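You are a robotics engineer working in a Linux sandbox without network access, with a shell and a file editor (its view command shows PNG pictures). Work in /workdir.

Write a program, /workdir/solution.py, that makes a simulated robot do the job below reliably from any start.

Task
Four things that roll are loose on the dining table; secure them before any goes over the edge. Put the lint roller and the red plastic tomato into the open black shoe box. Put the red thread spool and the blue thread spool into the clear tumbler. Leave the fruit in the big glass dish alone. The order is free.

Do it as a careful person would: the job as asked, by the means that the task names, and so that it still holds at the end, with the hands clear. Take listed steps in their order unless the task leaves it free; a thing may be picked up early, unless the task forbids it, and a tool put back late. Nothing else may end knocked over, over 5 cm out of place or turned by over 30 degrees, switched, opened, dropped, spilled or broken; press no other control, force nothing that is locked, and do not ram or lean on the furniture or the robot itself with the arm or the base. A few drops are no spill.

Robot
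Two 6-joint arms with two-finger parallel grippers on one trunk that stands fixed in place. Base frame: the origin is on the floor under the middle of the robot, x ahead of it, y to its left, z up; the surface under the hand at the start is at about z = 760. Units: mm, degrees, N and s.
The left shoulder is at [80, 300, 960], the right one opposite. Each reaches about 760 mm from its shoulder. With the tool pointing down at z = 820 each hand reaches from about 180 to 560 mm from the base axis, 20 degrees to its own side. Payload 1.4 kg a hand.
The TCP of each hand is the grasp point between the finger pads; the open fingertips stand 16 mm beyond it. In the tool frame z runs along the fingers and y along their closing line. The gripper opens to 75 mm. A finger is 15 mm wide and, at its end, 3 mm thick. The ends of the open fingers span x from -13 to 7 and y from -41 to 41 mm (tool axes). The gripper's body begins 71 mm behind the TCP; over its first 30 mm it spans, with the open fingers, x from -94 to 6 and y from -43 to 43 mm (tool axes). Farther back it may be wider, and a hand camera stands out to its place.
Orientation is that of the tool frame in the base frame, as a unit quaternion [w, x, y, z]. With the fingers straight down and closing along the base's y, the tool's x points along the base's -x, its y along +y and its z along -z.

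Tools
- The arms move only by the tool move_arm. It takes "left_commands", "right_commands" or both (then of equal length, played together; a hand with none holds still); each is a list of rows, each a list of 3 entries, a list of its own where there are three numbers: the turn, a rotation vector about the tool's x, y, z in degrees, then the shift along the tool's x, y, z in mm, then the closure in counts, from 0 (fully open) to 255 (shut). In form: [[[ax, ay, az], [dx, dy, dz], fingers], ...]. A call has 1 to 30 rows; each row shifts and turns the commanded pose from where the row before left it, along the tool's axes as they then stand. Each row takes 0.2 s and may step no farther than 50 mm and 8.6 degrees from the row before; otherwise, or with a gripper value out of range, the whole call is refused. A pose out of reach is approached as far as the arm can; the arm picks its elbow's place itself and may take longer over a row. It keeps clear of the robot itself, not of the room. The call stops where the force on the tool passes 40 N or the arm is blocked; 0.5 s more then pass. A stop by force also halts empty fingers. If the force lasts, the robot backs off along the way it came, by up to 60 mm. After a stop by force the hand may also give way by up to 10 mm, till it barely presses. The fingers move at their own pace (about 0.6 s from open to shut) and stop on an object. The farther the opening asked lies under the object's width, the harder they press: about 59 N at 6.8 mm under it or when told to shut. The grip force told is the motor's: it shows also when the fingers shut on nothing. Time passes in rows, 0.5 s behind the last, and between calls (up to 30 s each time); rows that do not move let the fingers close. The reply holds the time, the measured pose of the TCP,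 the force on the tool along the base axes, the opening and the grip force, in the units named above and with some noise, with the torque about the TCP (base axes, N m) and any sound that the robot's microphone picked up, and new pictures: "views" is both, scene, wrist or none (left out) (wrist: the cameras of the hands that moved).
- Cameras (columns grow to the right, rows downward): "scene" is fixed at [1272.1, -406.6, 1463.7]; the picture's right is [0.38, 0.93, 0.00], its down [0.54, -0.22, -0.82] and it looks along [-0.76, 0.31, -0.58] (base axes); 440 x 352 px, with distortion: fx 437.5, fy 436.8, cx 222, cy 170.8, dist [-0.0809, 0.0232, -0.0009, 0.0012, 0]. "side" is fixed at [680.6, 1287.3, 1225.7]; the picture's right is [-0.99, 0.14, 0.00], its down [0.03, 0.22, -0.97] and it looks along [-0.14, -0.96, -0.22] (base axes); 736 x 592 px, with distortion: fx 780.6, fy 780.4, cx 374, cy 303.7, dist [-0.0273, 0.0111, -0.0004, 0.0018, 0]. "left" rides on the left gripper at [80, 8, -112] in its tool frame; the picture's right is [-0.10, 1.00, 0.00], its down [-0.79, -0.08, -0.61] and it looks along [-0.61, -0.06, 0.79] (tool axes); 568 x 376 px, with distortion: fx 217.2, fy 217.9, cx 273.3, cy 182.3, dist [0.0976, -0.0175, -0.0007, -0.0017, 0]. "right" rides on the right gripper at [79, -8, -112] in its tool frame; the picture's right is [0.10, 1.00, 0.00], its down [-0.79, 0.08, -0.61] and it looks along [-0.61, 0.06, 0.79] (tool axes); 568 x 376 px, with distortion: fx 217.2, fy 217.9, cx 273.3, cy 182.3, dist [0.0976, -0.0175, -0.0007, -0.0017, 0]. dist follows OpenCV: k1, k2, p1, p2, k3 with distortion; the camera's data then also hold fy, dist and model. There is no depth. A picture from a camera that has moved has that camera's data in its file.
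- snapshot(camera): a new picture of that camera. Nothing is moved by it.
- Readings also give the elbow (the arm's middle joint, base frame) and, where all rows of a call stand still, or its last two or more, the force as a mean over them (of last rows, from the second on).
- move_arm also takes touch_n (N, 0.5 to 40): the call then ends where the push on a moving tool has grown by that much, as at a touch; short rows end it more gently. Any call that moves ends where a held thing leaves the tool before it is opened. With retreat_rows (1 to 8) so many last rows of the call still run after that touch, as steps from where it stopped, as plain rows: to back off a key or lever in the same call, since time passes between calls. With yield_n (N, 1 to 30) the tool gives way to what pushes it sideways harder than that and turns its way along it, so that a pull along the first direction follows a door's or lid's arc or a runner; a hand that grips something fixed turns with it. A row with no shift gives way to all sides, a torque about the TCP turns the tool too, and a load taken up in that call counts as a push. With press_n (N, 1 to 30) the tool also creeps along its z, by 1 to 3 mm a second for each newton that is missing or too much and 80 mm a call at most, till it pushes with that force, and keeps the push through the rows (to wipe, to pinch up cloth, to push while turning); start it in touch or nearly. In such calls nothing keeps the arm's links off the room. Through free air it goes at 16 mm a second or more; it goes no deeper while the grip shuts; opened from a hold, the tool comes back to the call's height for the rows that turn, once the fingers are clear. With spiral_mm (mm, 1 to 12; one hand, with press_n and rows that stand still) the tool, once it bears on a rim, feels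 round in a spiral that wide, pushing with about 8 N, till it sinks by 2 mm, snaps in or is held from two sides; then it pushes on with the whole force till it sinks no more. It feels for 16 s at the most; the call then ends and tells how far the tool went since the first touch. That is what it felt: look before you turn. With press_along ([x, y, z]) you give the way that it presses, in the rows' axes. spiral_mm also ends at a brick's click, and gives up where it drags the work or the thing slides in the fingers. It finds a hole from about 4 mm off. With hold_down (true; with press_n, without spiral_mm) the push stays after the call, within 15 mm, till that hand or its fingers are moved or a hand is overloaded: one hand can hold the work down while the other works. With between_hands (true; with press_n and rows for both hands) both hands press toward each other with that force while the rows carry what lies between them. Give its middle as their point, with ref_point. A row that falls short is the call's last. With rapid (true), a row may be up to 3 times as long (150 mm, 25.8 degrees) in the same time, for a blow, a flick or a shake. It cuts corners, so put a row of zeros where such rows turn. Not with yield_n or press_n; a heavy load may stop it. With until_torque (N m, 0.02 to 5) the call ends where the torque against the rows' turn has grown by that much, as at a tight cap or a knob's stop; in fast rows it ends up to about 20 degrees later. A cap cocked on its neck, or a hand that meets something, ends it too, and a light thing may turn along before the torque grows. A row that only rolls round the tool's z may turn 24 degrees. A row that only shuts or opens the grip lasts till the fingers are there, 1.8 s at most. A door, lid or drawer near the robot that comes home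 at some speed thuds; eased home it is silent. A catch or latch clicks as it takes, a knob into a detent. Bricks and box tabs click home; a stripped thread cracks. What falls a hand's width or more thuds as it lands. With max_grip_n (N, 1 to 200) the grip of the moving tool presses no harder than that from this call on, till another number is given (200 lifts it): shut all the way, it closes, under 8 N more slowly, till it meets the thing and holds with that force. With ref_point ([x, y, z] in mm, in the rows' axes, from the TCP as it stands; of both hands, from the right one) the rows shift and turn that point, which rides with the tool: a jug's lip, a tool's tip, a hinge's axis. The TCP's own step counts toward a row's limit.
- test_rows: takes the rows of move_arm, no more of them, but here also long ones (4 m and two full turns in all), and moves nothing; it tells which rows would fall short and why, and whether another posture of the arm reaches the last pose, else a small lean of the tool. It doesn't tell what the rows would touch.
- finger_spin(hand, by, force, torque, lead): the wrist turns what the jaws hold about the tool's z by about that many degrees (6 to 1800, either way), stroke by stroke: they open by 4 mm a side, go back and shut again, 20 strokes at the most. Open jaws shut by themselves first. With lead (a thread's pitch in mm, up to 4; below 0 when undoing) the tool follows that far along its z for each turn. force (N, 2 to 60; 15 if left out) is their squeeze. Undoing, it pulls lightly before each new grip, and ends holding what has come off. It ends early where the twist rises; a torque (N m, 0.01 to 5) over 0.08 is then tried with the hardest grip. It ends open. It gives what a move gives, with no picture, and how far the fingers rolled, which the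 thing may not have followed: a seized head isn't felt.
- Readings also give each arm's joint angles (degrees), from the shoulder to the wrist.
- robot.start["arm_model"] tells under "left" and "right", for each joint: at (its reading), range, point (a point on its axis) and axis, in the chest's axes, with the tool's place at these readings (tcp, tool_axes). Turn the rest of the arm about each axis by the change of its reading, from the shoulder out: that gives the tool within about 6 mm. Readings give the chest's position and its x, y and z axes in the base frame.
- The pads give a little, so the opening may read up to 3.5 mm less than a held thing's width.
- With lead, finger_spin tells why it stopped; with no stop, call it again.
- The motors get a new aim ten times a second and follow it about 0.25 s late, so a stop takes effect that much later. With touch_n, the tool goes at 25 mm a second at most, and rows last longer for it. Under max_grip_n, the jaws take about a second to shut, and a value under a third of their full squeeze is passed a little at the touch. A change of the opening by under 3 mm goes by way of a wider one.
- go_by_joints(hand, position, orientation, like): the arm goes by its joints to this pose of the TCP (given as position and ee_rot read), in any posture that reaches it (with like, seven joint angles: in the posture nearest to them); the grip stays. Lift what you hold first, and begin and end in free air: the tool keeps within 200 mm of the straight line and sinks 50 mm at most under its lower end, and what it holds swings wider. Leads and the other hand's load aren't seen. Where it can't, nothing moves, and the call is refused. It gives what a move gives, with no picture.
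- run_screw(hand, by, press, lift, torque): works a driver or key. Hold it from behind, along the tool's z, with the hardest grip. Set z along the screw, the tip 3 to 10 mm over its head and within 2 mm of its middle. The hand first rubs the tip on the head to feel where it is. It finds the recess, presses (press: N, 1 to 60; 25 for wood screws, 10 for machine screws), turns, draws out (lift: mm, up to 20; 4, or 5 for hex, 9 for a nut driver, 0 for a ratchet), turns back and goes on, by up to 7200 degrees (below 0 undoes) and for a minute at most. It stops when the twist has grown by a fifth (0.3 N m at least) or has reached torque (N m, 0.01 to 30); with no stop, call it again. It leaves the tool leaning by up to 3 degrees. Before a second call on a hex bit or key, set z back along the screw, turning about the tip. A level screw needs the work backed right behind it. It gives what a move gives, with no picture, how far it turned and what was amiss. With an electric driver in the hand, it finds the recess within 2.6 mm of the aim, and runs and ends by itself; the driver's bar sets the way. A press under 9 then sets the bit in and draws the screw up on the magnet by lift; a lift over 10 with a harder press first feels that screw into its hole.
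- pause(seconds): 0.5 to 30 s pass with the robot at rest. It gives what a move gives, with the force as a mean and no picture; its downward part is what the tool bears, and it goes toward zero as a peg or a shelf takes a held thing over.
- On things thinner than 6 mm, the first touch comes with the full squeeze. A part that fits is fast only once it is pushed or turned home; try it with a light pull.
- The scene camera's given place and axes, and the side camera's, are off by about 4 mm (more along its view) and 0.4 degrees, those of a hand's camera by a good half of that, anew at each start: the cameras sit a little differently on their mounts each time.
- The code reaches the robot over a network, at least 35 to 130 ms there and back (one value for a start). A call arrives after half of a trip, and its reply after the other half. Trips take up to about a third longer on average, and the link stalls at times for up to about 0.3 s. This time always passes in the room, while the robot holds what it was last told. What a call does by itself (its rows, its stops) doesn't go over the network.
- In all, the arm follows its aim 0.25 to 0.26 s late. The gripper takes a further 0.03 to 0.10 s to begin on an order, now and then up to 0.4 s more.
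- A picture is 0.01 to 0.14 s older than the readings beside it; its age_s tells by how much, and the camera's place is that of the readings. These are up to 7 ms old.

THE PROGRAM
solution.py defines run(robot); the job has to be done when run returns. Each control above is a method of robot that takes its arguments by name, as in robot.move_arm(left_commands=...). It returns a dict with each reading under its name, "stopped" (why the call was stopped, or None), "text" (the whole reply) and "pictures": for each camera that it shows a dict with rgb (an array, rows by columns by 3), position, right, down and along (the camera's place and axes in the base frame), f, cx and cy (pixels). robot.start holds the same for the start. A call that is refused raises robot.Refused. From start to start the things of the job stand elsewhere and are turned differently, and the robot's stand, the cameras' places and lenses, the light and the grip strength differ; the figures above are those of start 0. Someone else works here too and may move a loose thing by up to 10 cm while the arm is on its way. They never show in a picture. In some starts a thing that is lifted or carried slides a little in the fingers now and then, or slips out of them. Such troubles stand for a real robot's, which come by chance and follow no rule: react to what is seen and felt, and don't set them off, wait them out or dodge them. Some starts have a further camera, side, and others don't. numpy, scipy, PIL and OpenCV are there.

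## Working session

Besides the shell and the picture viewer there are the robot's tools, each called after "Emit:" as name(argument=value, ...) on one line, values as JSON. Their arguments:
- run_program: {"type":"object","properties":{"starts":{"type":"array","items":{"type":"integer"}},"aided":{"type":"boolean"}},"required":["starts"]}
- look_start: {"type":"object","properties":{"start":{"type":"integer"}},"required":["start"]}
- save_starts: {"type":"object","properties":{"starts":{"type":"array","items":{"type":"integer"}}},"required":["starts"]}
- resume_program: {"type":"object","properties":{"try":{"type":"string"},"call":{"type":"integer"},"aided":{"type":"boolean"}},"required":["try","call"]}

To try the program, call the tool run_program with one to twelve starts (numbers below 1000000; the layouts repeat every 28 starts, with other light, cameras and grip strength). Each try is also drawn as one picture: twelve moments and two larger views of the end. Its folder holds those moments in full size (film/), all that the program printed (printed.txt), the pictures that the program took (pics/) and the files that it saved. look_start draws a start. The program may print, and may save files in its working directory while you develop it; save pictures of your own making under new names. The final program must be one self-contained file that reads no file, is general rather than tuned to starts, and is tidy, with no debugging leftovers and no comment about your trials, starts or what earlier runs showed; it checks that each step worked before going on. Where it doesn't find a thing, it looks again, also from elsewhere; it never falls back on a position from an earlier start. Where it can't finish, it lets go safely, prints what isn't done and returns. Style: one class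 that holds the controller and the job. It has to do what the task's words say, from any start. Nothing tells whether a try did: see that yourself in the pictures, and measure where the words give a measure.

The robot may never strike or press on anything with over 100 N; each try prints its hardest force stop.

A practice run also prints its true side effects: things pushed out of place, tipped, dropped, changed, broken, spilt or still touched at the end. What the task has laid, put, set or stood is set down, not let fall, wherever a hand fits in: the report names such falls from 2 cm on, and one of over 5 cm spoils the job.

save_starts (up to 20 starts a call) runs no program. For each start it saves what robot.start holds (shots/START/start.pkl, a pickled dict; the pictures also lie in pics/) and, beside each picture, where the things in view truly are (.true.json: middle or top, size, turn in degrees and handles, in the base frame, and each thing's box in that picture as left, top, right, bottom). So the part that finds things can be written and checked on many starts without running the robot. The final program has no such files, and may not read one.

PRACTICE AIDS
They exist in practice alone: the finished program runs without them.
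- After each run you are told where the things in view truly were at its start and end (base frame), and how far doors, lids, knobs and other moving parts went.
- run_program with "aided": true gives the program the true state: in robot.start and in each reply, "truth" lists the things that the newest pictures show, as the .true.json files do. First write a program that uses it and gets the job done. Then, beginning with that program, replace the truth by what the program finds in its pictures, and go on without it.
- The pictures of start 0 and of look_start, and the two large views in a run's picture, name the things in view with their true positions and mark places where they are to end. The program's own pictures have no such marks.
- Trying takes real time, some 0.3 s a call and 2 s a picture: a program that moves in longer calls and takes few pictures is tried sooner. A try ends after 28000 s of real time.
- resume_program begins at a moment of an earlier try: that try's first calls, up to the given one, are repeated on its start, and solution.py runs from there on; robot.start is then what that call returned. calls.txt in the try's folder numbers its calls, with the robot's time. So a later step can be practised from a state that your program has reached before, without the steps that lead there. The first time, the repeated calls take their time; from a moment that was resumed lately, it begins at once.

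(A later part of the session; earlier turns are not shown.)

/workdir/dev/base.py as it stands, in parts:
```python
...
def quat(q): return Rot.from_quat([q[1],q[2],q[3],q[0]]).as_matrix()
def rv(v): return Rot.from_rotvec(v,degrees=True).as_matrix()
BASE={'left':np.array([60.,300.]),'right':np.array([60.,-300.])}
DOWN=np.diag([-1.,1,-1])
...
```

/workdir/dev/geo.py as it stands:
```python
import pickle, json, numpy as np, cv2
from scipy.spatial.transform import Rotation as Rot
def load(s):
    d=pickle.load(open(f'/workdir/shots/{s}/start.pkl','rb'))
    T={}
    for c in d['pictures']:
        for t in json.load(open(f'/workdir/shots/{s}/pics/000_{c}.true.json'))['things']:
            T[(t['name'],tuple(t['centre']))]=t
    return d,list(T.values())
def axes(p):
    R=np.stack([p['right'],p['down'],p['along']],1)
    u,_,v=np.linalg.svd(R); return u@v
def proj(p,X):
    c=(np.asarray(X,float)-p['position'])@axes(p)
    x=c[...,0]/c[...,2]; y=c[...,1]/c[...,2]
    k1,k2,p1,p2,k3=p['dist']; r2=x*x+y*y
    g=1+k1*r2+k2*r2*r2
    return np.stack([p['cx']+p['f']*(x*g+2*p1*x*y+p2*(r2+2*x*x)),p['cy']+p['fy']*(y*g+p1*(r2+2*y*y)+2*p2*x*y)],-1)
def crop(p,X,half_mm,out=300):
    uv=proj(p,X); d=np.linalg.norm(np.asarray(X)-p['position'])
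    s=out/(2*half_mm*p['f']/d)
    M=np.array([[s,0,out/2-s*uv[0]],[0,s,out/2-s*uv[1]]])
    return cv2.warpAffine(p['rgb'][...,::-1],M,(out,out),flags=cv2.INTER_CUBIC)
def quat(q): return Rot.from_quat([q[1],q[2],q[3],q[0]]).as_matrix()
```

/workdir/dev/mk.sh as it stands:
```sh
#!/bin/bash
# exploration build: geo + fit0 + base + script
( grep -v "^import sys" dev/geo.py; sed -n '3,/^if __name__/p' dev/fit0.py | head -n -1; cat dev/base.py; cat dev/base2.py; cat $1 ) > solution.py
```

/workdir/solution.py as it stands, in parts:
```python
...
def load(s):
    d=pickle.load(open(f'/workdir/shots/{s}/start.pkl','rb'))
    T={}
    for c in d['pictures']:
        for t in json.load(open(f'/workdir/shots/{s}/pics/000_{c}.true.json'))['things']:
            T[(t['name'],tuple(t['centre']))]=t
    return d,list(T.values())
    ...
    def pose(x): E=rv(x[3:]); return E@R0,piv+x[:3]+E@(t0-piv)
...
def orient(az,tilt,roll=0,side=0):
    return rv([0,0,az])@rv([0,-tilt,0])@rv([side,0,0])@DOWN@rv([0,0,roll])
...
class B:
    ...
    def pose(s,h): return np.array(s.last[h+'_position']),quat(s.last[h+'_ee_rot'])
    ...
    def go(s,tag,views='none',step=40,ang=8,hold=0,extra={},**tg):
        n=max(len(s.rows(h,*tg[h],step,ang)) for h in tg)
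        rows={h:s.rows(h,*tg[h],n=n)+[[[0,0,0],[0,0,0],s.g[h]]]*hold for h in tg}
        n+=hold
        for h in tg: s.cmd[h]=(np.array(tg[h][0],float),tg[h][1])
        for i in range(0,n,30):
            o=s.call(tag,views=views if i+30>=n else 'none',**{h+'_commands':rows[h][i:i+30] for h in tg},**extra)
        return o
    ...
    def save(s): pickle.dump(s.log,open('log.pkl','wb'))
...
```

```bash
cd /workdir
cat > dev/kin0.py <<'E'
import sys; sys.path.insert(0,'dev')
from base import *
np.set_printoptions(suppress=True,linewidth=200,precision=2)
L1,L2,L3,WZ,WX,DL=264.,252.3,73.8,166.6,43.6,13.76
def ik(h,p,R):
    W=p-R[:,2]*WZ-R[:,0]*WX-np.r_[BASE[h],960]
    a=np.arctan2(W[1],W[0]); Z=rv([0,0,np.degrees(a)]); z=Z.T@R[:,2]
    e=np.arctan2(z[2],z[0]); e=(e+np.pi*1.5)%(2*np.pi)-np.pi*1.5; s=np.arcsin(z[1])
    r=np.hypot(*W[:2])-20-L3*np.cos(e); v=W[2]-L3*np.sin(e); d=np.hypot(r,v)
    b=np.arccos(np.clip((d*d-L1*L1-L2*L2)/(2*L1*L2),-1,1)); u=np.arctan2(v,r)+np.arctan2(L2*np.sin(b),L1+L2*np.cos(b))
    q2=90-np.degrees(u); q3=np.degrees(b)+DL; q4=90-np.degrees(e)-q2-q3
    M=(Z@rv([0,-90-np.degrees(e),0])@rv([np.degrees(s),0,0])@DOWN).T@R
    return np.array([np.degrees(a),q2,q3,q4,np.degrees(s),np.degrees(np.arctan2(M[1,0],M[0,0]))])
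if __name__=='__main__':
  for run in ('004_start13',):
    log=pickle.load(open(f'runs/{run}/log.pkl','rb'))
    for h in BASE:
        pq=None;pc=None
        for tag,o,cmd in log:
            if not cmd: continue
            q=ik(h,np.array(o[h+'_position']),quat(o[h+'_ee_rot'])); c=ik(h,*cmd[h])
            if pc is not None and np.abs(c-pc).max()>.01:
                print(h[0],tag[:7].ljust(7),' | '.join(f'{a:6.1f} {b:5.2f}' for a,b in zip(c-pc,q-c)), '  q3 %.0f'%q[2])
            if pc is None: print(q,o[h+'_joint angles'])
            pq=q;pc=c
E
python3 dev/kin0.py
```

```text
[ 2.31 41.38 65.56 72.53  1.12 91.99] [-2.3, 41.3, 0.0, 65.7, 72.4, 91.0, -92.0]
l  settle    0.5 -0.42 |    0.0 -0.44 |    0.2  0.10 |   -0.3 -0.00 |   -0.0 -0.16 |    0.5 -0.47   q3 66
l  settle    0.0 -0.46 |    0.0 -0.39 |    0.3 -0.23 |   -0.3  0.20 |   -0.0 -0.08 |    0.0 -0.51   q3 66
l pre       -0.7  0.07 |    1.9 -0.56 |    6.6 -0.13 |   -8.5 -0.08 |   -0.2 -0.00 |   -0.4 -0.25   q3 72
l  settle   -0.1  0.01 |   -0.2 -0.20 |    1.4 -0.81 |   -1.2  0.48 |    0.0 -0.07 |   -0.1 -0.14   q3 73
l downlea    0.2 -0.03 |    1.6 -0.69 |    0.7 -0.24 |   -2.1  0.57 |   -0.5  0.33 |    0.5 -0.10   q3 74
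l downlea    0.0 -0.09 |    1.1 -0.70 |    1.6 -0.56 |   -2.7  0.59 |    0.0  0.31 |    0.0 -0.16   q3 76
l downlea    0.0 -0.06 |    1.2 -0.78 |    1.4 -0.38 |   -2.6  0.65 |    0.0  0.32 |    0.0 -0.13   q3 77
l downlea    0.0 -0.10 |    1.0 -0.76 |    0.9 -0.14 |   -1.9  0.31 |    0.0  0.40 |    0.0 -0.17   q3 78
l lift       0.0 -0.12 |   -2.3  1.22 |   -2.2  0.29 |    4.5  0.25 |    0.0  0.42 |    0.0 -0.21   q3 76
l set        0.0 -0.12 |    2.3 -0.76 |    2.2 -0.34 |   -4.5  0.34 |    0.0  0.39 |    0.0 -0.19   q3 78
l  settle   -0.0 -0.13 |    0.1 -0.73 |    1.6 -1.82 |   -1.7  1.86 |   -0.0  0.64 |   -0.0 -0.20   q3 78
l up         0.6 -0.50 |   -6.2  0.90 |  -15.7  0.74 |   21.9 -0.52 |    0.0  0.40 |    0.6 -0.58   q3 65
l hover      5.4 -0.34 |   19.4 -1.37 |  -35.5  2.13 |   16.1 -0.95 |    0.0  0.23 |  -92.6  0.09   q3 31
l  settle    0.2 -0.34 |    0.9 -2.28 |   -1.2  3.51 |    0.3 -1.76 |    0.0  0.21 |    0.2 -0.15   q3 31
l  settle    0.0 -0.34 |   -0.2 -1.76 |    0.8  2.48 |   -0.6 -1.25 |    0.0  0.20 |    0.0 -0.14   q3 31
l pre       -0.3 -0.15 |   -3.8  1.19 |   16.6 -0.77 |  -13.0  0.23 |    0.3 -0.02 |   -0.4  0.18   q3 44
l  settle    0.1 -0.16 |   -0.0  0.75 |   -1.4  0.74 |    1.4 -0.62 |   -0.0  0.00 |    0.1  0.06   q3 44
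l  settle    0.0 -0.18 |    0.9 -0.03 |   -2.3  1.10 |    1.5 -0.88 |   -0.0 -0.05 |    0.0  0.04   q3 42
l downfre   -0.2 -0.18 |   -0.1 -0.07 |    6.6  1.03 |   -6.3 -0.72 |    0.1 -0.12 |    0.1 -0.08   q3 49
l downfre    0.0 -0.03 |    0.5 -0.57 |    2.5  1.35 |   -3.0 -0.89 |    0.0 -0.15 |    0.0 -0.04   q3 52
l downfre    0.0 -0.01 |    0.7 -1.15 |    2.0  0.94 |   -2.8 -0.59 |    0.0 -0.21 |    0.0  0.10   q3 53
l downfre    0.0 -0.07 |    0.7 -1.41 |    1.2  0.98 |   -1.9 -0.60 |    0.0 -0.11 |    0.0 -0.07   q3 55
l lift       0.0 -0.05 |   -1.4  0.25 |   -3.2  1.14 |    4.7 -0.70 |    0.0 -0.08 |    0.0  0.04   q3 51
l set        0.0  0.00 |    1.4 -1.04 |    3.2  0.04 |   -4.7 -0.03 |    0.0 -0.11 |    0.0 -0.00   q3 54
l  settle    0.0 -0.07 |   -0.4 -1.27 |    2.5 -0.97 |   -2.1  0.85 |    0.0 -0.03 |    0.0  0.04   q3 55
l up        -0.7  0.12 |    2.3 -3.37 |  -30.6  7.27 |   28.3 -4.02 |   -0.0  0.08 |   -0.7  0.34   q3 33
l hover    -37.8 -0.23 |  -22.6 -0.66 |   32.6  0.75 |   -6.8 -0.58 |   14.6 -0.20 | -100.2 -0.10   q3 59
l  settle    0.3 -0.29 |   -0.0 -0.68 |    0.4  0.44 |   -0.5 -0.34 |    0.0 -0.26 |    0.3 -0.25   q3 59
l  settle    0.1 -0.36 |   -0.1 -0.72 |    0.5  0.33 |   -0.4 -0.28 |    0.0 -0.31 |    0.1 -0.30   q3 59
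l pre       -0.5 -0.04 |    1.4 -0.45 |   16.9 -0.33 |  -18.4  0.25 |    0.0 -0.35 |   -0.5 -0.00   q3 76
l  settle    0.2 -0.29 |   -0.1 -0.43 |    1.3 -0.33 |   -1.2  0.30 |    0.0 -0.36 |    0.2 -0.26   q3 77
l  settle    0.2 -0.35 |   -0.0 -0.37 |    0.0 -0.36 |   -0.1  0.39 |    0.0 -0.32 |    0.3 -0.34   q3 77
l down      -1.1  0.05 |    4.1 -0.39 |    5.2 -0.50 |   -9.4  0.40 |    1.0 -0.37 |   -1.2 -0.17   q3 82
l  settle    0.1 -0.03 |   -0.1 -0.22 |    1.3 -0.38 |   -1.3  0.50 |    0.0 -0.34 |    0.1 -0.30   q3 83
l  settle    0.1 -0.02 |    0.1 -0.26 |   -0.7  0.15 |    0.5  0.17 |    0.0 -0.39 |    0.1 -0.32   q3 83
l lift      -0.2  0.12 |   -5.8  0.22 |  -29.5  1.93 |   35.4 -1.02 |   -0.0 -0.37 |   -0.2  0.09   q3 56
l over       8.1 -0.34 |   24.4 -3.01 |  -39.9  6.58 |  -21.5 -3.05 |  -21.8  0.60 |  110.8 -0.35   q3 20
l back      -7.5  0.12 |  -24.6  1.25 |   40.4 -0.15 |   20.6 -0.12 |   21.7  0.21 | -111.2  0.23   q3 54
l set        0.0 -0.08 |    2.9 -0.57 |   25.4 -0.08 |  -28.3 -0.15 |    0.0  0.27 |    0.0  0.13   q3 80
l  settle   -0.0 -0.01 |   -0.2 -0.37 |    1.4 -0.90 |   -1.2  0.82 |   -0.0  0.31 |   -0.0  0.15   q3 80
l  settle   -0.1  0.05 |    0.2 -0.47 |    0.2 -1.16 |   -0.3  0.90 |   -0.0  0.32 |   -0.1  0.25   q3 80
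l up         0.1  0.05 |   -2.9 -0.24 |  -27.0 -0.02 |   29.9 -0.47 |    0.0  0.32 |    0.1  0.25   q3 54
l home      29.2 -0.36 |  -15.8  0.45 |   26.8 -1.50 |  -14.6  0.27 |  -15.3  0.23 |  102.7 -0.08   q3 79
[ 0.25 26.65 93.43 59.58 -0.46 -0.09] [0.3, 26.8, 0.0, 93.2, 59.7, 90.5, -0.2]
r hover     17.0 -0.13 |   -4.5  0.58 |   -4.4  0.06 |  -12.0  0.55 |    0.0  0.20 |    3.1 -0.36   q3 89
r  settle    0.1 -0.22 |    0.5  0.18 |   -1.8  0.29 |    1.3 -0.26 |   -0.0  0.31 |    0.1 -0.47   q3 87
r  settle    0.1 -0.16 |   -0.5  0.66 |    1.2 -0.60 |   -0.7  0.42 |   -0.0  0.21 |    0.1 -0.41   q3 88
r pre       -0.0 -0.00 |    4.8 -0.36 |   14.3 -0.65 |  -19.9  0.62 |    0.9 -0.47 |    0.8 -0.43   q3 102
r  settle    0.2 -0.10 |    0.1 -0.40 |    1.2 -0.56 |   -1.2  0.54 |   -0.1 -0.35 |    0.2 -0.39   q3 103
r down       0.0 -0.17 |    3.9 -0.62 |    2.0 -0.33 |   -5.9  0.50 |    0.1 -0.46 |    0.2 -0.52   q3 106
r  settle    0.4 -0.25 |    0.3 -0.69 |    0.9 -0.30 |   -1.3  0.49 |   -0.2 -0.24 |    0.4 -0.43   q3 106
r lift      -0.4  0.05 |   -9.2  0.81 |  -14.2  0.68 |   23.4 -0.47 |    0.2 -0.29 |   -0.4 -0.12   q3 93
r over      -6.2  0.39 |   36.1 -1.52 |  -60.3  2.63 |   24.5 -1.25 |    0.3 -0.16 |   -0.3 -0.24   q3 35
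r  settle   -0.3  0.37 |    1.3 -1.47 |   -2.3  2.15 |    1.0 -1.41 |    0.1 -0.13 |   -0.3 -0.15   q3 32
r  settle    0.0  0.33 |   -2.0  0.58 |    4.3  0.96 |   -2.3 -0.14 |   -0.0 -0.21 |    0.0 -0.07   q3 35
r in         0.4  0.07 |   -2.9  0.75 |    8.2  0.38 |   -5.4  0.11 |   -1.0  0.33 |    0.7 -0.44   q3 43
r  settle   -0.1  0.15 |    1.9 -1.38 |   -5.4  1.76 |    3.5 -1.17 |    0.1  0.38 |   -0.1 -0.39   q3 39
r  settle   -0.1  0.17 |   -1.9  0.77 |    5.4  0.37 |   -3.5  0.21 |    0.0  0.28 |   -0.1 -0.24   q3 43
r up        -0.2  0.19 |   10.6 -3.54 |  -28.7  7.95 |   18.9 -4.77 |    0.7 -0.23 |    0.2 -0.16   q3 22
r hover    -10.3  0.41 |  -34.0  0.74 |   59.9  0.25 |  -25.5 -0.57 |    0.2 -0.62 |   -0.1  0.06   q3 74
r  settle   -0.2  0.49 |   -0.3  0.54 |   -1.1  1.53 |    1.3 -1.42 |    0.1 -0.64 |   -0.2  0.14   q3 74
r  settle   -0.1  0.31 |    0.5  0.17 |   -1.7  2.04 |    1.2 -1.68 |    0.0 -0.61 |   -0.1  0.09   q3 73
r pre        0.6 -0.20 |    3.0 -0.55 |   19.2  0.56 |  -23.2 -0.89 |   -0.9 -0.03 |   -0.0 -0.19   q3 91
r  settle    0.2 -0.19 |   -0.1 -0.25 |    0.7  0.22 |   -0.6 -0.61 |   -0.1 -0.10 |    0.2 -0.42   q3 91
r down      -0.4 -0.01 |    5.1 -0.56 |    1.6  0.90 |   -5.9 -1.23 |    1.2 -0.83 |   -1.0  0.19   q3 93
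r  settle    0.3 -0.08 |   -0.1 -0.45 |    0.4  0.80 |   -0.3 -1.03 |   -0.1 -0.64 |    0.3 -0.08   q3 94
r lift      -0.3  0.08 |   -7.5  1.15 |  -14.8  1.56 |   22.3 -1.64 |    0.1 -0.52 |   -0.3  0.09   q3 80
r over      10.5  0.09 |   28.2 -1.34 |  -49.2  3.73 |   20.3 -2.92 |   -1.0 -0.06 |    0.6  0.10   q3 33
r  settle   -0.1  0.05 |   -0.3 -0.41 |   -0.5  3.35 |    0.8 -2.62 |    0.0 -0.18 |   -0.1  0.16   q3 32
r  settle    0.1 -0.04 |    3.2 -3.01 |   -7.8  6.33 |    4.7 -4.31 |   -0.0  0.02 |    0.1  0.10   q3 27
r in         0.2 -0.05 |   -8.6 -1.88 |   35.9  0.13 |  -27.9  0.78 |   -0.2  0.14 |    0.2 -0.02   q3 57
r  settle    0.0 -0.10 |    0.4 -2.17 |    1.0 -0.85 |   -1.5  1.72 |   -0.0  0.11 |    0.0 -0.07   q3 57
r  settle    0.1 -0.09 |   -0.0 -3.12 |    1.9 -0.64 |   -1.9  1.40 |   -0.0  0.09 |    0.1 -0.09   q3 59
r up        -0.4  0.19 |   10.8 -5.43 |  -45.6 11.16 |   35.9 -6.62 |    0.9 -0.51 |    0.3  0.12   q3 25
```

```bash
cd /workdir; python3 - <<'E'
import pickle
log=pickle.load(open('runs/004_start13/log.pkl','rb'))
seen=set()
for tag,o,c in log:
    for l in o['text'].split('\n'):
        k=l.split(':')[0]
        if k not in seen or not k.startswith(('left','right','chest','time','taken')): print(tag,'|',l[:230])
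        seen.add(k)
E
```

```text
start | time_s: 0.0
start | left_position: [397.4, 299.6, 885.7]
start | left_ee_rot: [0.001, 0.005, 1.0, 0.002]
start | left_contact_force: [0.2, -0.7, -0.2]
start | left_wrist_torque: [0.01, 0.0, -0.07]
start | left_gripper_width: 75.0
start | left_finger_force: 0.1
start | left_joint angles: [0.3, 26.6, 0.0, 93.2, 60.0, 90.3, -0.3]
start | left_elbow: [198.0, 298.9, 1195.9]
start | right_position: [398.4, -300.1, 884.4]
start | right_ee_rot: [0.003, -0.003, 1.0, -0.004]
start | right_contact_force: [0.4, 0.0, 0.2]
start | right_wrist_torque: [-0.01, -0.03, 0.01]
start | right_gripper_width: 75.0
start | right_finger_force: 0.1
start | right_joint angles: [0.2, 26.8, 0.0, 93.2, 59.7, 90.5, -0.1]
start | right_elbow: [199.1, -299.0, 1195.9]
start | chest position: [0.1, -0.0, 960.0]
start | chest axes: [[1.0, 0.0, 0.0], [0.0, 1.0, 0.0], [0.0, 0.0, 1.0]]
hover | left joints allow a turn about the tool's z of: [20.0, -220.0]
snap | taken
grip255 | left_mean force: [0.96, -0.19, 1.89]
grip255 | right_mean force: [-0.11, 0.15, 0.07]
 settle | stopped in row 1 (left hand): the held thing left the tool; the commanded pose is now the measured one
hover | right joints allow a turn about the tool's z of: [120.0, -120.0]
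up | right hand out of reach, approached as far as the arm can: row 3 (row 3: the arm can't take that pose from this posture; short by 5.0 mm and 0.0 degrees)
```

```bash
cd /workdir; cat > dev/e3.py <<'E'
L1,L2,L3,WZ,WX,DL=264.,252.3,73.8,166.6,43.6,13.76
def ik(h,p,R):
    W=p-R[:,2]*WZ-R[:,0]*WX-np.r_[BASE[h],960]
    a=np.arctan2(W[1],W[0]); Z=rv([0,0,np.degrees(a)]); z=Z.T@R[:,2]
    e=np.arctan2(z[2],z[0]); e=(e+np.pi*1.5)%(2*np.pi)-np.pi*1.5; s=np.arcsin(z[1])
    r=np.hypot(*W[:2])-20-L3*np.cos(e); v=W[2]-L3*np.sin(e); d=np.hypot(r,v)
    b=np.arccos(np.clip((d*d-L1*L1-L2*L2)/(2*L1*L2),-1,1)); u=np.arctan2(v,r)+np.arctan2(L2*np.sin(b),L1+L2*np.cos(b))
    q2=90-np.degrees(u); q3=np.degrees(b)+DL; q4=90-np.degrees(e)-q2-q3
    M=(Z@rv([0,-90-np.degrees(e),0])@rv([np.degrees(s),0,0])@DOWN).T@R
    return np.array([np.degrees(a),q2,q3,q4,np.degrees(s),np.degrees(np.arctan2(M[1,0],M[0,0]))])
def fk(h,q):
    Z=rv([0,0,q[0]]); el=np.radians([90-q[1],90-q[1]-q[2]+DL,90-q[1]-q[2]-q[3]]); L=np.array([L1,L2,L3])
    R=Z@rv([0,-90-np.degrees(el[2]),0])@rv([q[4],0,0])@DOWN@rv([0,0,q[5]])
    return np.r_[BASE[h],960]+Z@[20+L@np.cos(el),0,L@np.sin(el)]+R[:,2]*WZ+R[:,0]*WX,R
def run(robot):
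    b=B(robot); rng=np.random.default_rng(0)
    try:
        for h in BASE:
            p=np.array([400,BASE[h][1],940.]); R=orient(0,5); q=Rot.from_matrix(R).as_quat()
            o=robot.go_by_joints(hand=h,position=p.tolist(),orientation=[q[3],*q[:3]]); b.last=o; b.cmd[h]=(p,R); print(o['text'] if h=='left' else '', b.pose(h)[0]-p)
        for x,y,t in ((420,250,5),(560,250,30),(660,250,45),(740,290,62)):
            tg={h:(np.array([x,y*np.sign(BASE[h][1]),935.]),orient(0,t)) for h in BASE}
            b.go('big',**tg); q0={h:ik(h,*tg[h]) for h in BASE}; print(q0); q=dict(q0)
            for i in range(22):
                for h in BASE:
                    d=rng.choice([0,.3,.6,1,1.6],6)*rng.choice([-1,1],6); d=np.where(np.abs(q[h]+d-q0[h])>2,-d,d); q[h]=q[h]+d
                b.go('rnd',step=50,hold=i%2,**{h:fk(h,q[h]) for h in BASE})
        tg={h:(np.array([660,250*np.sign(BASE[h][1]),935.]),orient(0,45)) for h in BASE}
        b.go('ref',**tg)
        o=b.go('far',**{h:(tg[h][0]+[60,0,0],tg[h][1]) for h in BASE}); print(o['text'][-500:])
        b.go('ref',**tg)
    finally:
        b.save()
E
dev/mk.sh dev/e3.py; python3 -c "
import solution as s, numpy as np
q=np.array([10,30,70,40,12,50.]); print(s.ik('left',*s.fk('left',q)))"
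```

```text
[10. 30. 70. 40. 12. 50.]
```

Emit:
run_program(starts=[13,0,5])

```text
start 13: the program ran to its end; ended at 91 s after 97 calls; force stops 0; side effects: none; picture: runs/005_start13/film.png
truly, at the start (base frame, mm): thread spool middle [455.0, -173.0, 781.0], turned -77.0 degrees; tumbler middle [585.0, -189.0, 806.0], turned -78.0 degrees; thread spool middle [512.0, -286.0, 781.0], turned -139.0 degrees; plastic tomato middle [485.0, 374.0, 796.0], turned -77.0 degrees; shoe box middle [696.0, 67.0, 818.0], turned -175.0 degrees; lint roller middle [449.0, 120.0, 785.0], turned -107.0 degrees; roll of the lint roller middle [434.0, 71.0, 785.0], turned to 0.0 degrees (shut 0.0, open 360.0); remote control middle [510.0, -690.0, 769.0], turned -10.0 degrees
truly, at the end (base frame, mm): thread spool middle [455.0, -173.0, 781.0], turned -77.0 degrees; tumbler middle [585.0, -189.0, 806.0], turned -78.0 degrees; thread spool middle [512.0, -286.0, 781.0], turned -139.0 degrees; plastic tomato middle [485.0, 374.0, 796.0], turned -77.0 degrees; shoe box middle [696.0, 67.0, 818.0], turned -175.0 degrees; lint roller middle [449.0, 120.0, 785.0], turned -107.0 degrees; roll of the lint roller middle [434.0, 71.0, 785.0], turned to 0.0 degrees (shut 0.0, open 360.0); plastic yellow quince middle [859.0, -614.0, 871.0], turned -75.0 degrees; plastic lime middle [918.0, -574.0, 869.0], turned -97.0 degrees; plastic mango middle [982.0, -525.0, 903.0], turned -68.0 degrees
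truly, parts that move: roll of the lint roller turns from 0 (shut) to 360 (open) degrees: 0 at the start, 0 to 0 on the way, 0 at the end
 left t 82.6 cmd [739.4 298.6 954. ] err [ -0.5   0.8 -13.9] [-0.3  1.   0.3] F [4.5, 0.4, -2.1] w 75.0 0.1 
rnd right t 82.6 cmd [ 738.8 -304.4  945.5] err [-0.8 -4.1 -4.7] [-0.3  0.6 -0.5] F [8.4, -0.2, -1.3] w 75.0 0.1 
rnd left t 83.6 cmd [740.  286.7 955. ] err [ -0.7   2.8 -11.5] [-0.2  0.9  0.3] F [2.6, 1.0, -1.6] w 75.0 0.0 
rnd right t 83.6 cmd [ 739.2 -291.5  938.3] err [-0.8 -2.5 -0.3] [-0.1  0.2 -0.7] F [-3.4, -0.3, 0.1] w 75.0 0.0 
rnd left t 84.4 cmd [739.8 276.7 956.3] err [ -0.6   2.8 -12.1] [0.1 0.8 0.6] F [0.5, 0.9, -1.1] w 75.0 0.1 
rnd right t 84.4 cmd [ 734.8 -284.5  933. ] err [ 0.4 -1.3  2.6] [ 0.2 -0.4  0.2] F [7.7, -0.1, 0.5] w 75.0 0.1 
rnd left t 85.4 cmd [741.6 295.6 946.8] err [-1.7 -4.1 -1.2] [ 0.   0.3 -0.2] F [2.7, 0.0, -1.0] w 75.0 0.1 
rnd right t 85.4 cmd [ 739.8 -303.7  945.3] err [-2.6  4.  -4.3] [0.1 0.8 0.7] F [-0.4, 0.2, -0.6] w 75.0 0.0 
rnd left t 86.2 cmd [744.4 303.4 935. ] err [-1.6 -2.4  7.3] [ 0.3 -0.5 -0.3] F [1.6, -0.4, 1.7] w 75.0 0.1 
rnd right t 86.2 cmd [ 741.5 -307.9  958.9] err [ -1.3   1.4 -12.1] [-0.2  1.2  0.1] F [12.3, 0.4, 0.1] w 75.0 0.1 
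rnd left t 87.2 cmd [743.3 292.6 940.8] err [-0.4  3.  -0.2] [0.3 0.  0.2] F [5.9, -0.1, 1.3] w 75.0 0.0 
rnd right t 87.2 cmd [ 740.2 -299.7  946.2] err [-0.3 -2.4 -3. ] [-0.2  0.2 -0.4] F [7.2, -0.1, 0.7] w 75.0 0.0 
ref left t 88.4 cmd [660. 250. 935.] err [ 1.2  0.  -6.8] [ 0.1 -0.1 -0.3] F [4.1, -0.6, 0.1] w 75.0 0.0 
ref right t 88.4 cmd [ 660. -250.  935.] err [ 1.3 -0.5 -8.1] [-0.   0.2  0.1] F [10.9, 0.7, 1.7] w 75.0 0.1 
far left t 89.4 cmd [720. 250. 935.] err [-16.5  -1.4   7.4] [-0.  -1.2 -0.3] F [-8.3, 0.3, -0.2] w 75.0 0.0 
far right t 89.4 cmd [ 720. -250.  935.] err [-15.3   1.8   9.7] [ 0.2 -1.8  0.2] F [-8.9, -0.1, -1.4] w 75.0 0.2 
ight_gripper_width: 75.0
right_finger_force: 0.2
right_joint angles: [5.3, 66.5, 0.0, 19.7, 47.2, 93.6, 3.7]
right_elbow: [321.0, -275.9, 1065.1]
right hand out of reach, approached as far as the arm can: row 2 (row 2: the arm is stretched; short by 18.0 mm and 0.0 degrees)
left joints allow a turn about the tool's z of: [30.0, -20.0]
right joints allow a turn about the tool's z of: [110.0, -120.0]
chest position: [0.1, -0.0, 960.0]
chest axes: [[1.0, 0.0, 0.0], [0.0, 1.0, 0.0], [0.0, 0.0, 1.0]]
ref left t 90.5 cmd [660. 250. 935.] err [-16.6   1.3  -5. ] [ 0.1 -0.1 -0.3] F [10.0, -0.3, 1.4] w 75.0 0.1 
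ref right t 90.5 cmd [ 660. -250.  935.] err [-16.9  -0.3  -6.4] [-0.1  1.   0.3] F [11.2, 0.4, 1.9] w 75.0 0.1

start 0: the program ran to its end; ended at 91 s after 97 calls; force stops 0; side effects: none; picture: runs/005_start0/film.png
truly, at the start (base frame, mm): thread spool middle [460.0, -139.0, 781.0], turned 123.0 degrees; tumbler middle [704.0, -250.0, 806.0], turned -129.0 degrees; thread spool middle [441.0, -404.0, 781.0], turned -144.0 degrees; plastic tomato middle [526.0, 351.0, 796.0], turned 134.0 degrees; shoe box middle [702.0, 62.0, 818.0], turned 146.0 degrees; lint roller middle [467.0, 73.0, 785.0], turned -100.0 degrees; roll of the lint roller middle [458.0, 23.0, 785.0], turned to 0.0 degrees (shut 0.0, open 360.0)
truly, at the end (base frame, mm): thread spool middle [460.0, -139.0, 781.0], turned 123.0 degrees; tumbler middle [704.0, -250.0, 806.0], turned -129.0 degrees; thread spool middle [441.0, -404.0, 781.0], turned -144.0 degrees; plastic tomato middle [526.0, 351.0, 796.0], turned 134.0 degrees; shoe box middle [702.0, 62.0, 818.0], turned 146.0 degrees; lint roller middle [467.0, 73.0, 785.0], turned -100.0 degrees; roll of the lint roller middle [458.0, 23.0, 785.0], turned to 0.0 degrees (shut 0.0, open 360.0)
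truly, parts that move: roll of the lint roller turns from 0 (shut) to 360 (open) degrees: 0 at the start, 0 to 0 on the way, 0 at the end
 left t 82.4 cmd [739.4 298.6 954. ] err [ -2.3  -0.4 -16. ] [-0.4  1.5 -0.2] F [-2.4, 0.1, -1.8] w 75.0 0.1 
rnd right t 82.4 cmd [ 738.8 -304.4  945.5] err [ 0.2 -1.7 -2.4] [-0.2  0.2 -0.4] F [2.8, 0.5, -0.4] w 75.0 0.1 
rnd left t 83.4 cmd [740.  286.7 955. ] err [ -1.5   2.  -12.3] [-0.3  1.1  0.1] F [0.2, 0.4, -0.9] w 75.0 0.0 
rnd right t 83.4 cmd [ 739.2 -291.5  938.3] err [-0.1 -0.5  4.5] [ 0.1 -0.2 -0.5] F [7.9, -0.4, 2.3] w 75.0 0.1 
rnd left t 84.2 cmd [739.8 276.7 956.3] err [ -1.2   2.4 -11.6] [0.2 1.  0.5] F [-2.7, 0.2, -2.5] w 75.0 0.1 
rnd right t 84.2 cmd [ 734.8 -284.5  933. ] err [1.3 0.2 4.2] [ 0.1 -0.7 -0.1] F [4.1, 1.2, 1.7] w 75.0 0.1 
rnd left t 85.4 cmd [741.6 295.6 946.8] err [-2.1 -3.6 -0.5] [-0.   0.2 -0.1] F [6.7, -0.3, 0.3] w 75.0 0.1 
rnd right t 85.4 cmd [ 739.8 -303.7  945.3] err [-0.6  4.1  1.6] [-0.2  0.   0.7] F [-4.3, -0.5, 0.1] w 75.0 0.1 
rnd left t 86.3 cmd [744.4 303.4 935. ] err [-2.8 -3.1  5. ] [ 0.2 -0.1 -0.4] F [-8.4, -0.8, -0.7] w 75.0 0.0 
rnd right t 86.3 cmd [ 741.5 -307.9  958.9] err [-1.   2.4 -8. ] [-0.4  1.1  0.1] F [7.5, 0.6, -0.7] w 75.0 0.0 
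rnd left t 87.3 cmd [743.3 292.6 940.8] err [-0.9  1.6 -0.2] [0.5 0.1 0.1] F [-4.9, 1.1, -0.2] w 75.0 0.0 
rnd right t 87.3 cmd [ 740.2 -299.7  946.2] err [ 0.5 -1.3  0.3] [-0.6 -0.  -0.1] F [5.3, -1.1, 1.1] w 75.0 0.0 
ref left t 88.5 cmd [660. 250. 935.] err [ 2.1  1.1 -5.3] [-0.   0.2 -0.5] F [4.3, -0.2, -0.5] w 75.0 0.0 
ref right t 88.5 cmd [ 660. -250.  935.] err [-0.2 -0.2 -8.9] [-0.2  0.7  0.3] F [0.1, -0.7, -1.3] w 75.0 0.0 
far left t 89.5 cmd [720. 250. 935.] err [-16.1  -1.1  11.6] [-0.3 -1.6 -0.4] F [-7.4, 0.8, -0.3] w 75.0 0.1 
far right t 89.5 cmd [ 720. -250.  935.] err [-16.9   2.7  10. ] [-0.  -1.4  0.1] F [-3.1, -0.7, 0.4] w 75.0 0.1 
]
right_gripper_width: 75.0
right_finger_force: 0.1
right_joint angles: [5.4, 67.2, 0.0, 17.9, 48.6, 93.9, 3.6]
right_elbow: [322.0, -275.0, 1062.3]
right hand out of reach, approached as far as the arm can: row 2 (row 2: the arm is stretched; short by 16.0 mm and 0.0 degrees)
left joints allow a turn about the tool's z of: [30.0, -20.0]
right joints allow a turn about the tool's z of: [20.0, -30.0]
chest position: [0.1, 0.1, 960.1]
chest axes: [[1.0, 0.0, 0.0], [0.0, 1.0, 0.0], [0.0, 0.0, 1.0]]
ref left t 90.5 cmd [660. 250. 935.] err [-16.3   0.5   2.8] [-0.1 -0.2 -0.4] F [10.6, -1.7, 2.3] w 75.0 0.0 
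ref right t 90.5 cmd [ 660. -250.  935.] err [-15.8  -0.4  -4.3] [-0.2  0.4  0.2] F [11.6, 0.6, 2.4] w 75.0 0.0

start 5: the program ran to its end; ended at 87 s after 97 calls; force stops 0; side effects: none; picture: runs/005_start5/film.png
truly, at the start (base frame, mm): thread spool middle [550.0, -75.0, 781.0], turned 157.0 degrees; tumbler middle [746.0, -221.0, 806.0], turned -43.0 degrees; thread spool middle [539.0, -317.0, 781.0], turned 137.0 degrees; plastic tomato middle [578.0, 310.0, 796.0], turned 162.0 degrees; shoe box middle [722.0, 94.0, 818.0], turned -9.0 degrees; lint roller middle [484.0, 91.0, 785.0], turned 109.0 degrees; roll of the lint roller middle [467.0, 139.0, 785.0], turned to 0.0 degrees (shut 0.0, open 360.0); remote control middle [560.0, -690.0, 769.0], turned -10.0 degrees
truly, at the end (base frame, mm): thread spool middle [550.0, -75.0, 781.0], turned 157.0 degrees; tumbler middle [746.0, -221.0, 806.0], turned -43.0 degrees; thread spool middle [539.0, -317.0, 781.0], turned 137.0 degrees; plastic tomato middle [578.0, 310.0, 796.0], turned 162.0 degrees; shoe box middle [722.0, 94.0, 818.0], turned -9.0 degrees; lint roller middle [484.0, 91.0, 785.0], turned 109.0 degrees; roll of the lint roller middle [467.0, 139.0, 785.0], turned to 0.0 degrees (shut 0.0, open 360.0); plastic yellow quince middle [909.0, -614.0, 871.0], turned -75.0 degrees
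truly, parts that move: roll of the lint roller turns from 0 (shut) to 360 (open) degrees: 0 at the start, 0 to 0 on the way, 0 at the end
 
rnd left t 79.0 cmd [739.4 298.6 954. ] err [-0.3  0.7 -8.7] [-0.3  0.6 -0.1] F [1.4, 0.1, -2.6] w 75.1 0.1 
rnd right t 79.0 cmd [ 738.8 -304.4  945.5] err [ 0.1 -2.9 -3.6] [-0.1  0.2 -0.3] F [9.4, -0.1, 0.5] w 75.1 0.0 
rnd left t 80.0 cmd [740.  286.7 955. ] err [-0.7  2.4 -9.6] [-0.3  0.9  0.1] F [2.0, 0.0, -1.4] w 75.1 0.1 
rnd right t 80.0 cmd [ 739.2 -291.5  938.3] err [-0.1 -1.7  2.4] [-0.1  0.  -0.4] F [1.0, 0.5, 0.5] w 75.1 0.2 
rnd left t 80.7 cmd [739.8 276.7 956.3] err [ -0.9   3.9 -10.5] [0.  0.8 0.5] F [0.4, 0.9, -0.1] w 75.1 0.0 
rnd right t 80.7 cmd [ 734.8 -284.5  933. ] err [ 1.7 -1.2  3.6] [ 0.2 -0.7 -0.1] F [10.1, -0.4, 1.1] w 75.1 0.1 
rnd left t 81.7 cmd [741.6 295.6 946.8] err [-1.1 -4.   0.2] [ 0.  -0.1 -0.2] F [0.5, -0.3, 1.4] w 75.1 0.0 
rnd right t 81.7 cmd [ 739.8 -303.7  945.3] err [-0.   3.1  3.9] [-0.2 -0.2  0.5] F [-9.1, 0.7, -0.6] w 75.1 0.1 
rnd left t 82.4 cmd [744.4 303.4 935. ] err [-2.5 -1.2  5. ] [-0.1 -0.1 -0.2] F [-12.8, -0.3, -0.4] w 75.1 0.1 
rnd right t 82.4 cmd [ 741.5 -307.9  958.9] err [ 0.5  0.5 -6.3] [-0.1  0.6  0.1] F [-2.5, 0.0, -1.3] w 75.1 0.0 
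rnd left t 83.4 cmd [743.3 292.6 940.8] err [-0.   4.6 -0. ] [0.5 0.  0.5] F [-5.7, 0.8, -0.3] w 75.1 0.0 
rnd right t 83.4 cmd [ 740.2 -299.7  946.2] err [ 1.3 -3.8  4.1] [-0.4 -0.2 -0.4] F [3.8, -1.0, 1.2] w 75.1 0.0 
ref left t 84.6 cmd [660. 250. 935.] err [ 4.5  0.3 -6.4] [-0.1 -0.2 -0.4] F [8.5, -1.2, 0.0] w 75.1 0.0 
ref right t 84.6 cmd [ 660. -250.  935.] err [ 3.5  0.6 -6.9] [-0.   0.3  0.1] F [12.5, 0.9, 0.9] w 75.1 0.2 
far left t 85.5 cmd [720. 250. 935.] err [-17.1  -1.5   7.3] [-0.2 -1.2 -0.3] F [2.8, -0.5, 1.6] w 75.1 0.1 
far right t 85.5 cmd [ 720. -250.  935.] err [-15.9   2.5  10.7] [ 0.1 -1.8  0. ] F [-9.4, -1.3, -1.6] w 75.1 0.0 
ight_gripper_width: 75.1
right_finger_force: 0.0
right_joint angles: [5.4, 65.5, 0.0, 21.6, 46.3, 93.8, 3.8]
right_elbow: [319.2, -275.9, 1070.3]
right hand out of reach, approached as far as the arm can: row 2 (row 2: the arm is stretched; short by 18.0 mm and 0.0 degrees)
left joints allow a turn about the tool's z of: [30.0, -20.0]
right joints allow a turn about the tool's z of: [110.0, -120.0]
chest position: [-0.1, 0.0, 960.0]
chest axes: [[1.0, 0.0, 0.0], [0.0, 1.0, 0.0], [0.0, 0.0, 1.0]]
ref left t 86.5 cmd [660. 250. 935.] err [-21.3   2.5 -13.4] [ 0.1  1.2 -0.2] F [8.2, -0.2, -0.4] w 75.1 0.1 
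ref right t 86.5 cmd [ 660. -250.  935.] err [-19.   -0.6  -4.9] [-0.1  1.   0.1] F [8.3, 0.7, 1.5] w 75.1 0.1
```

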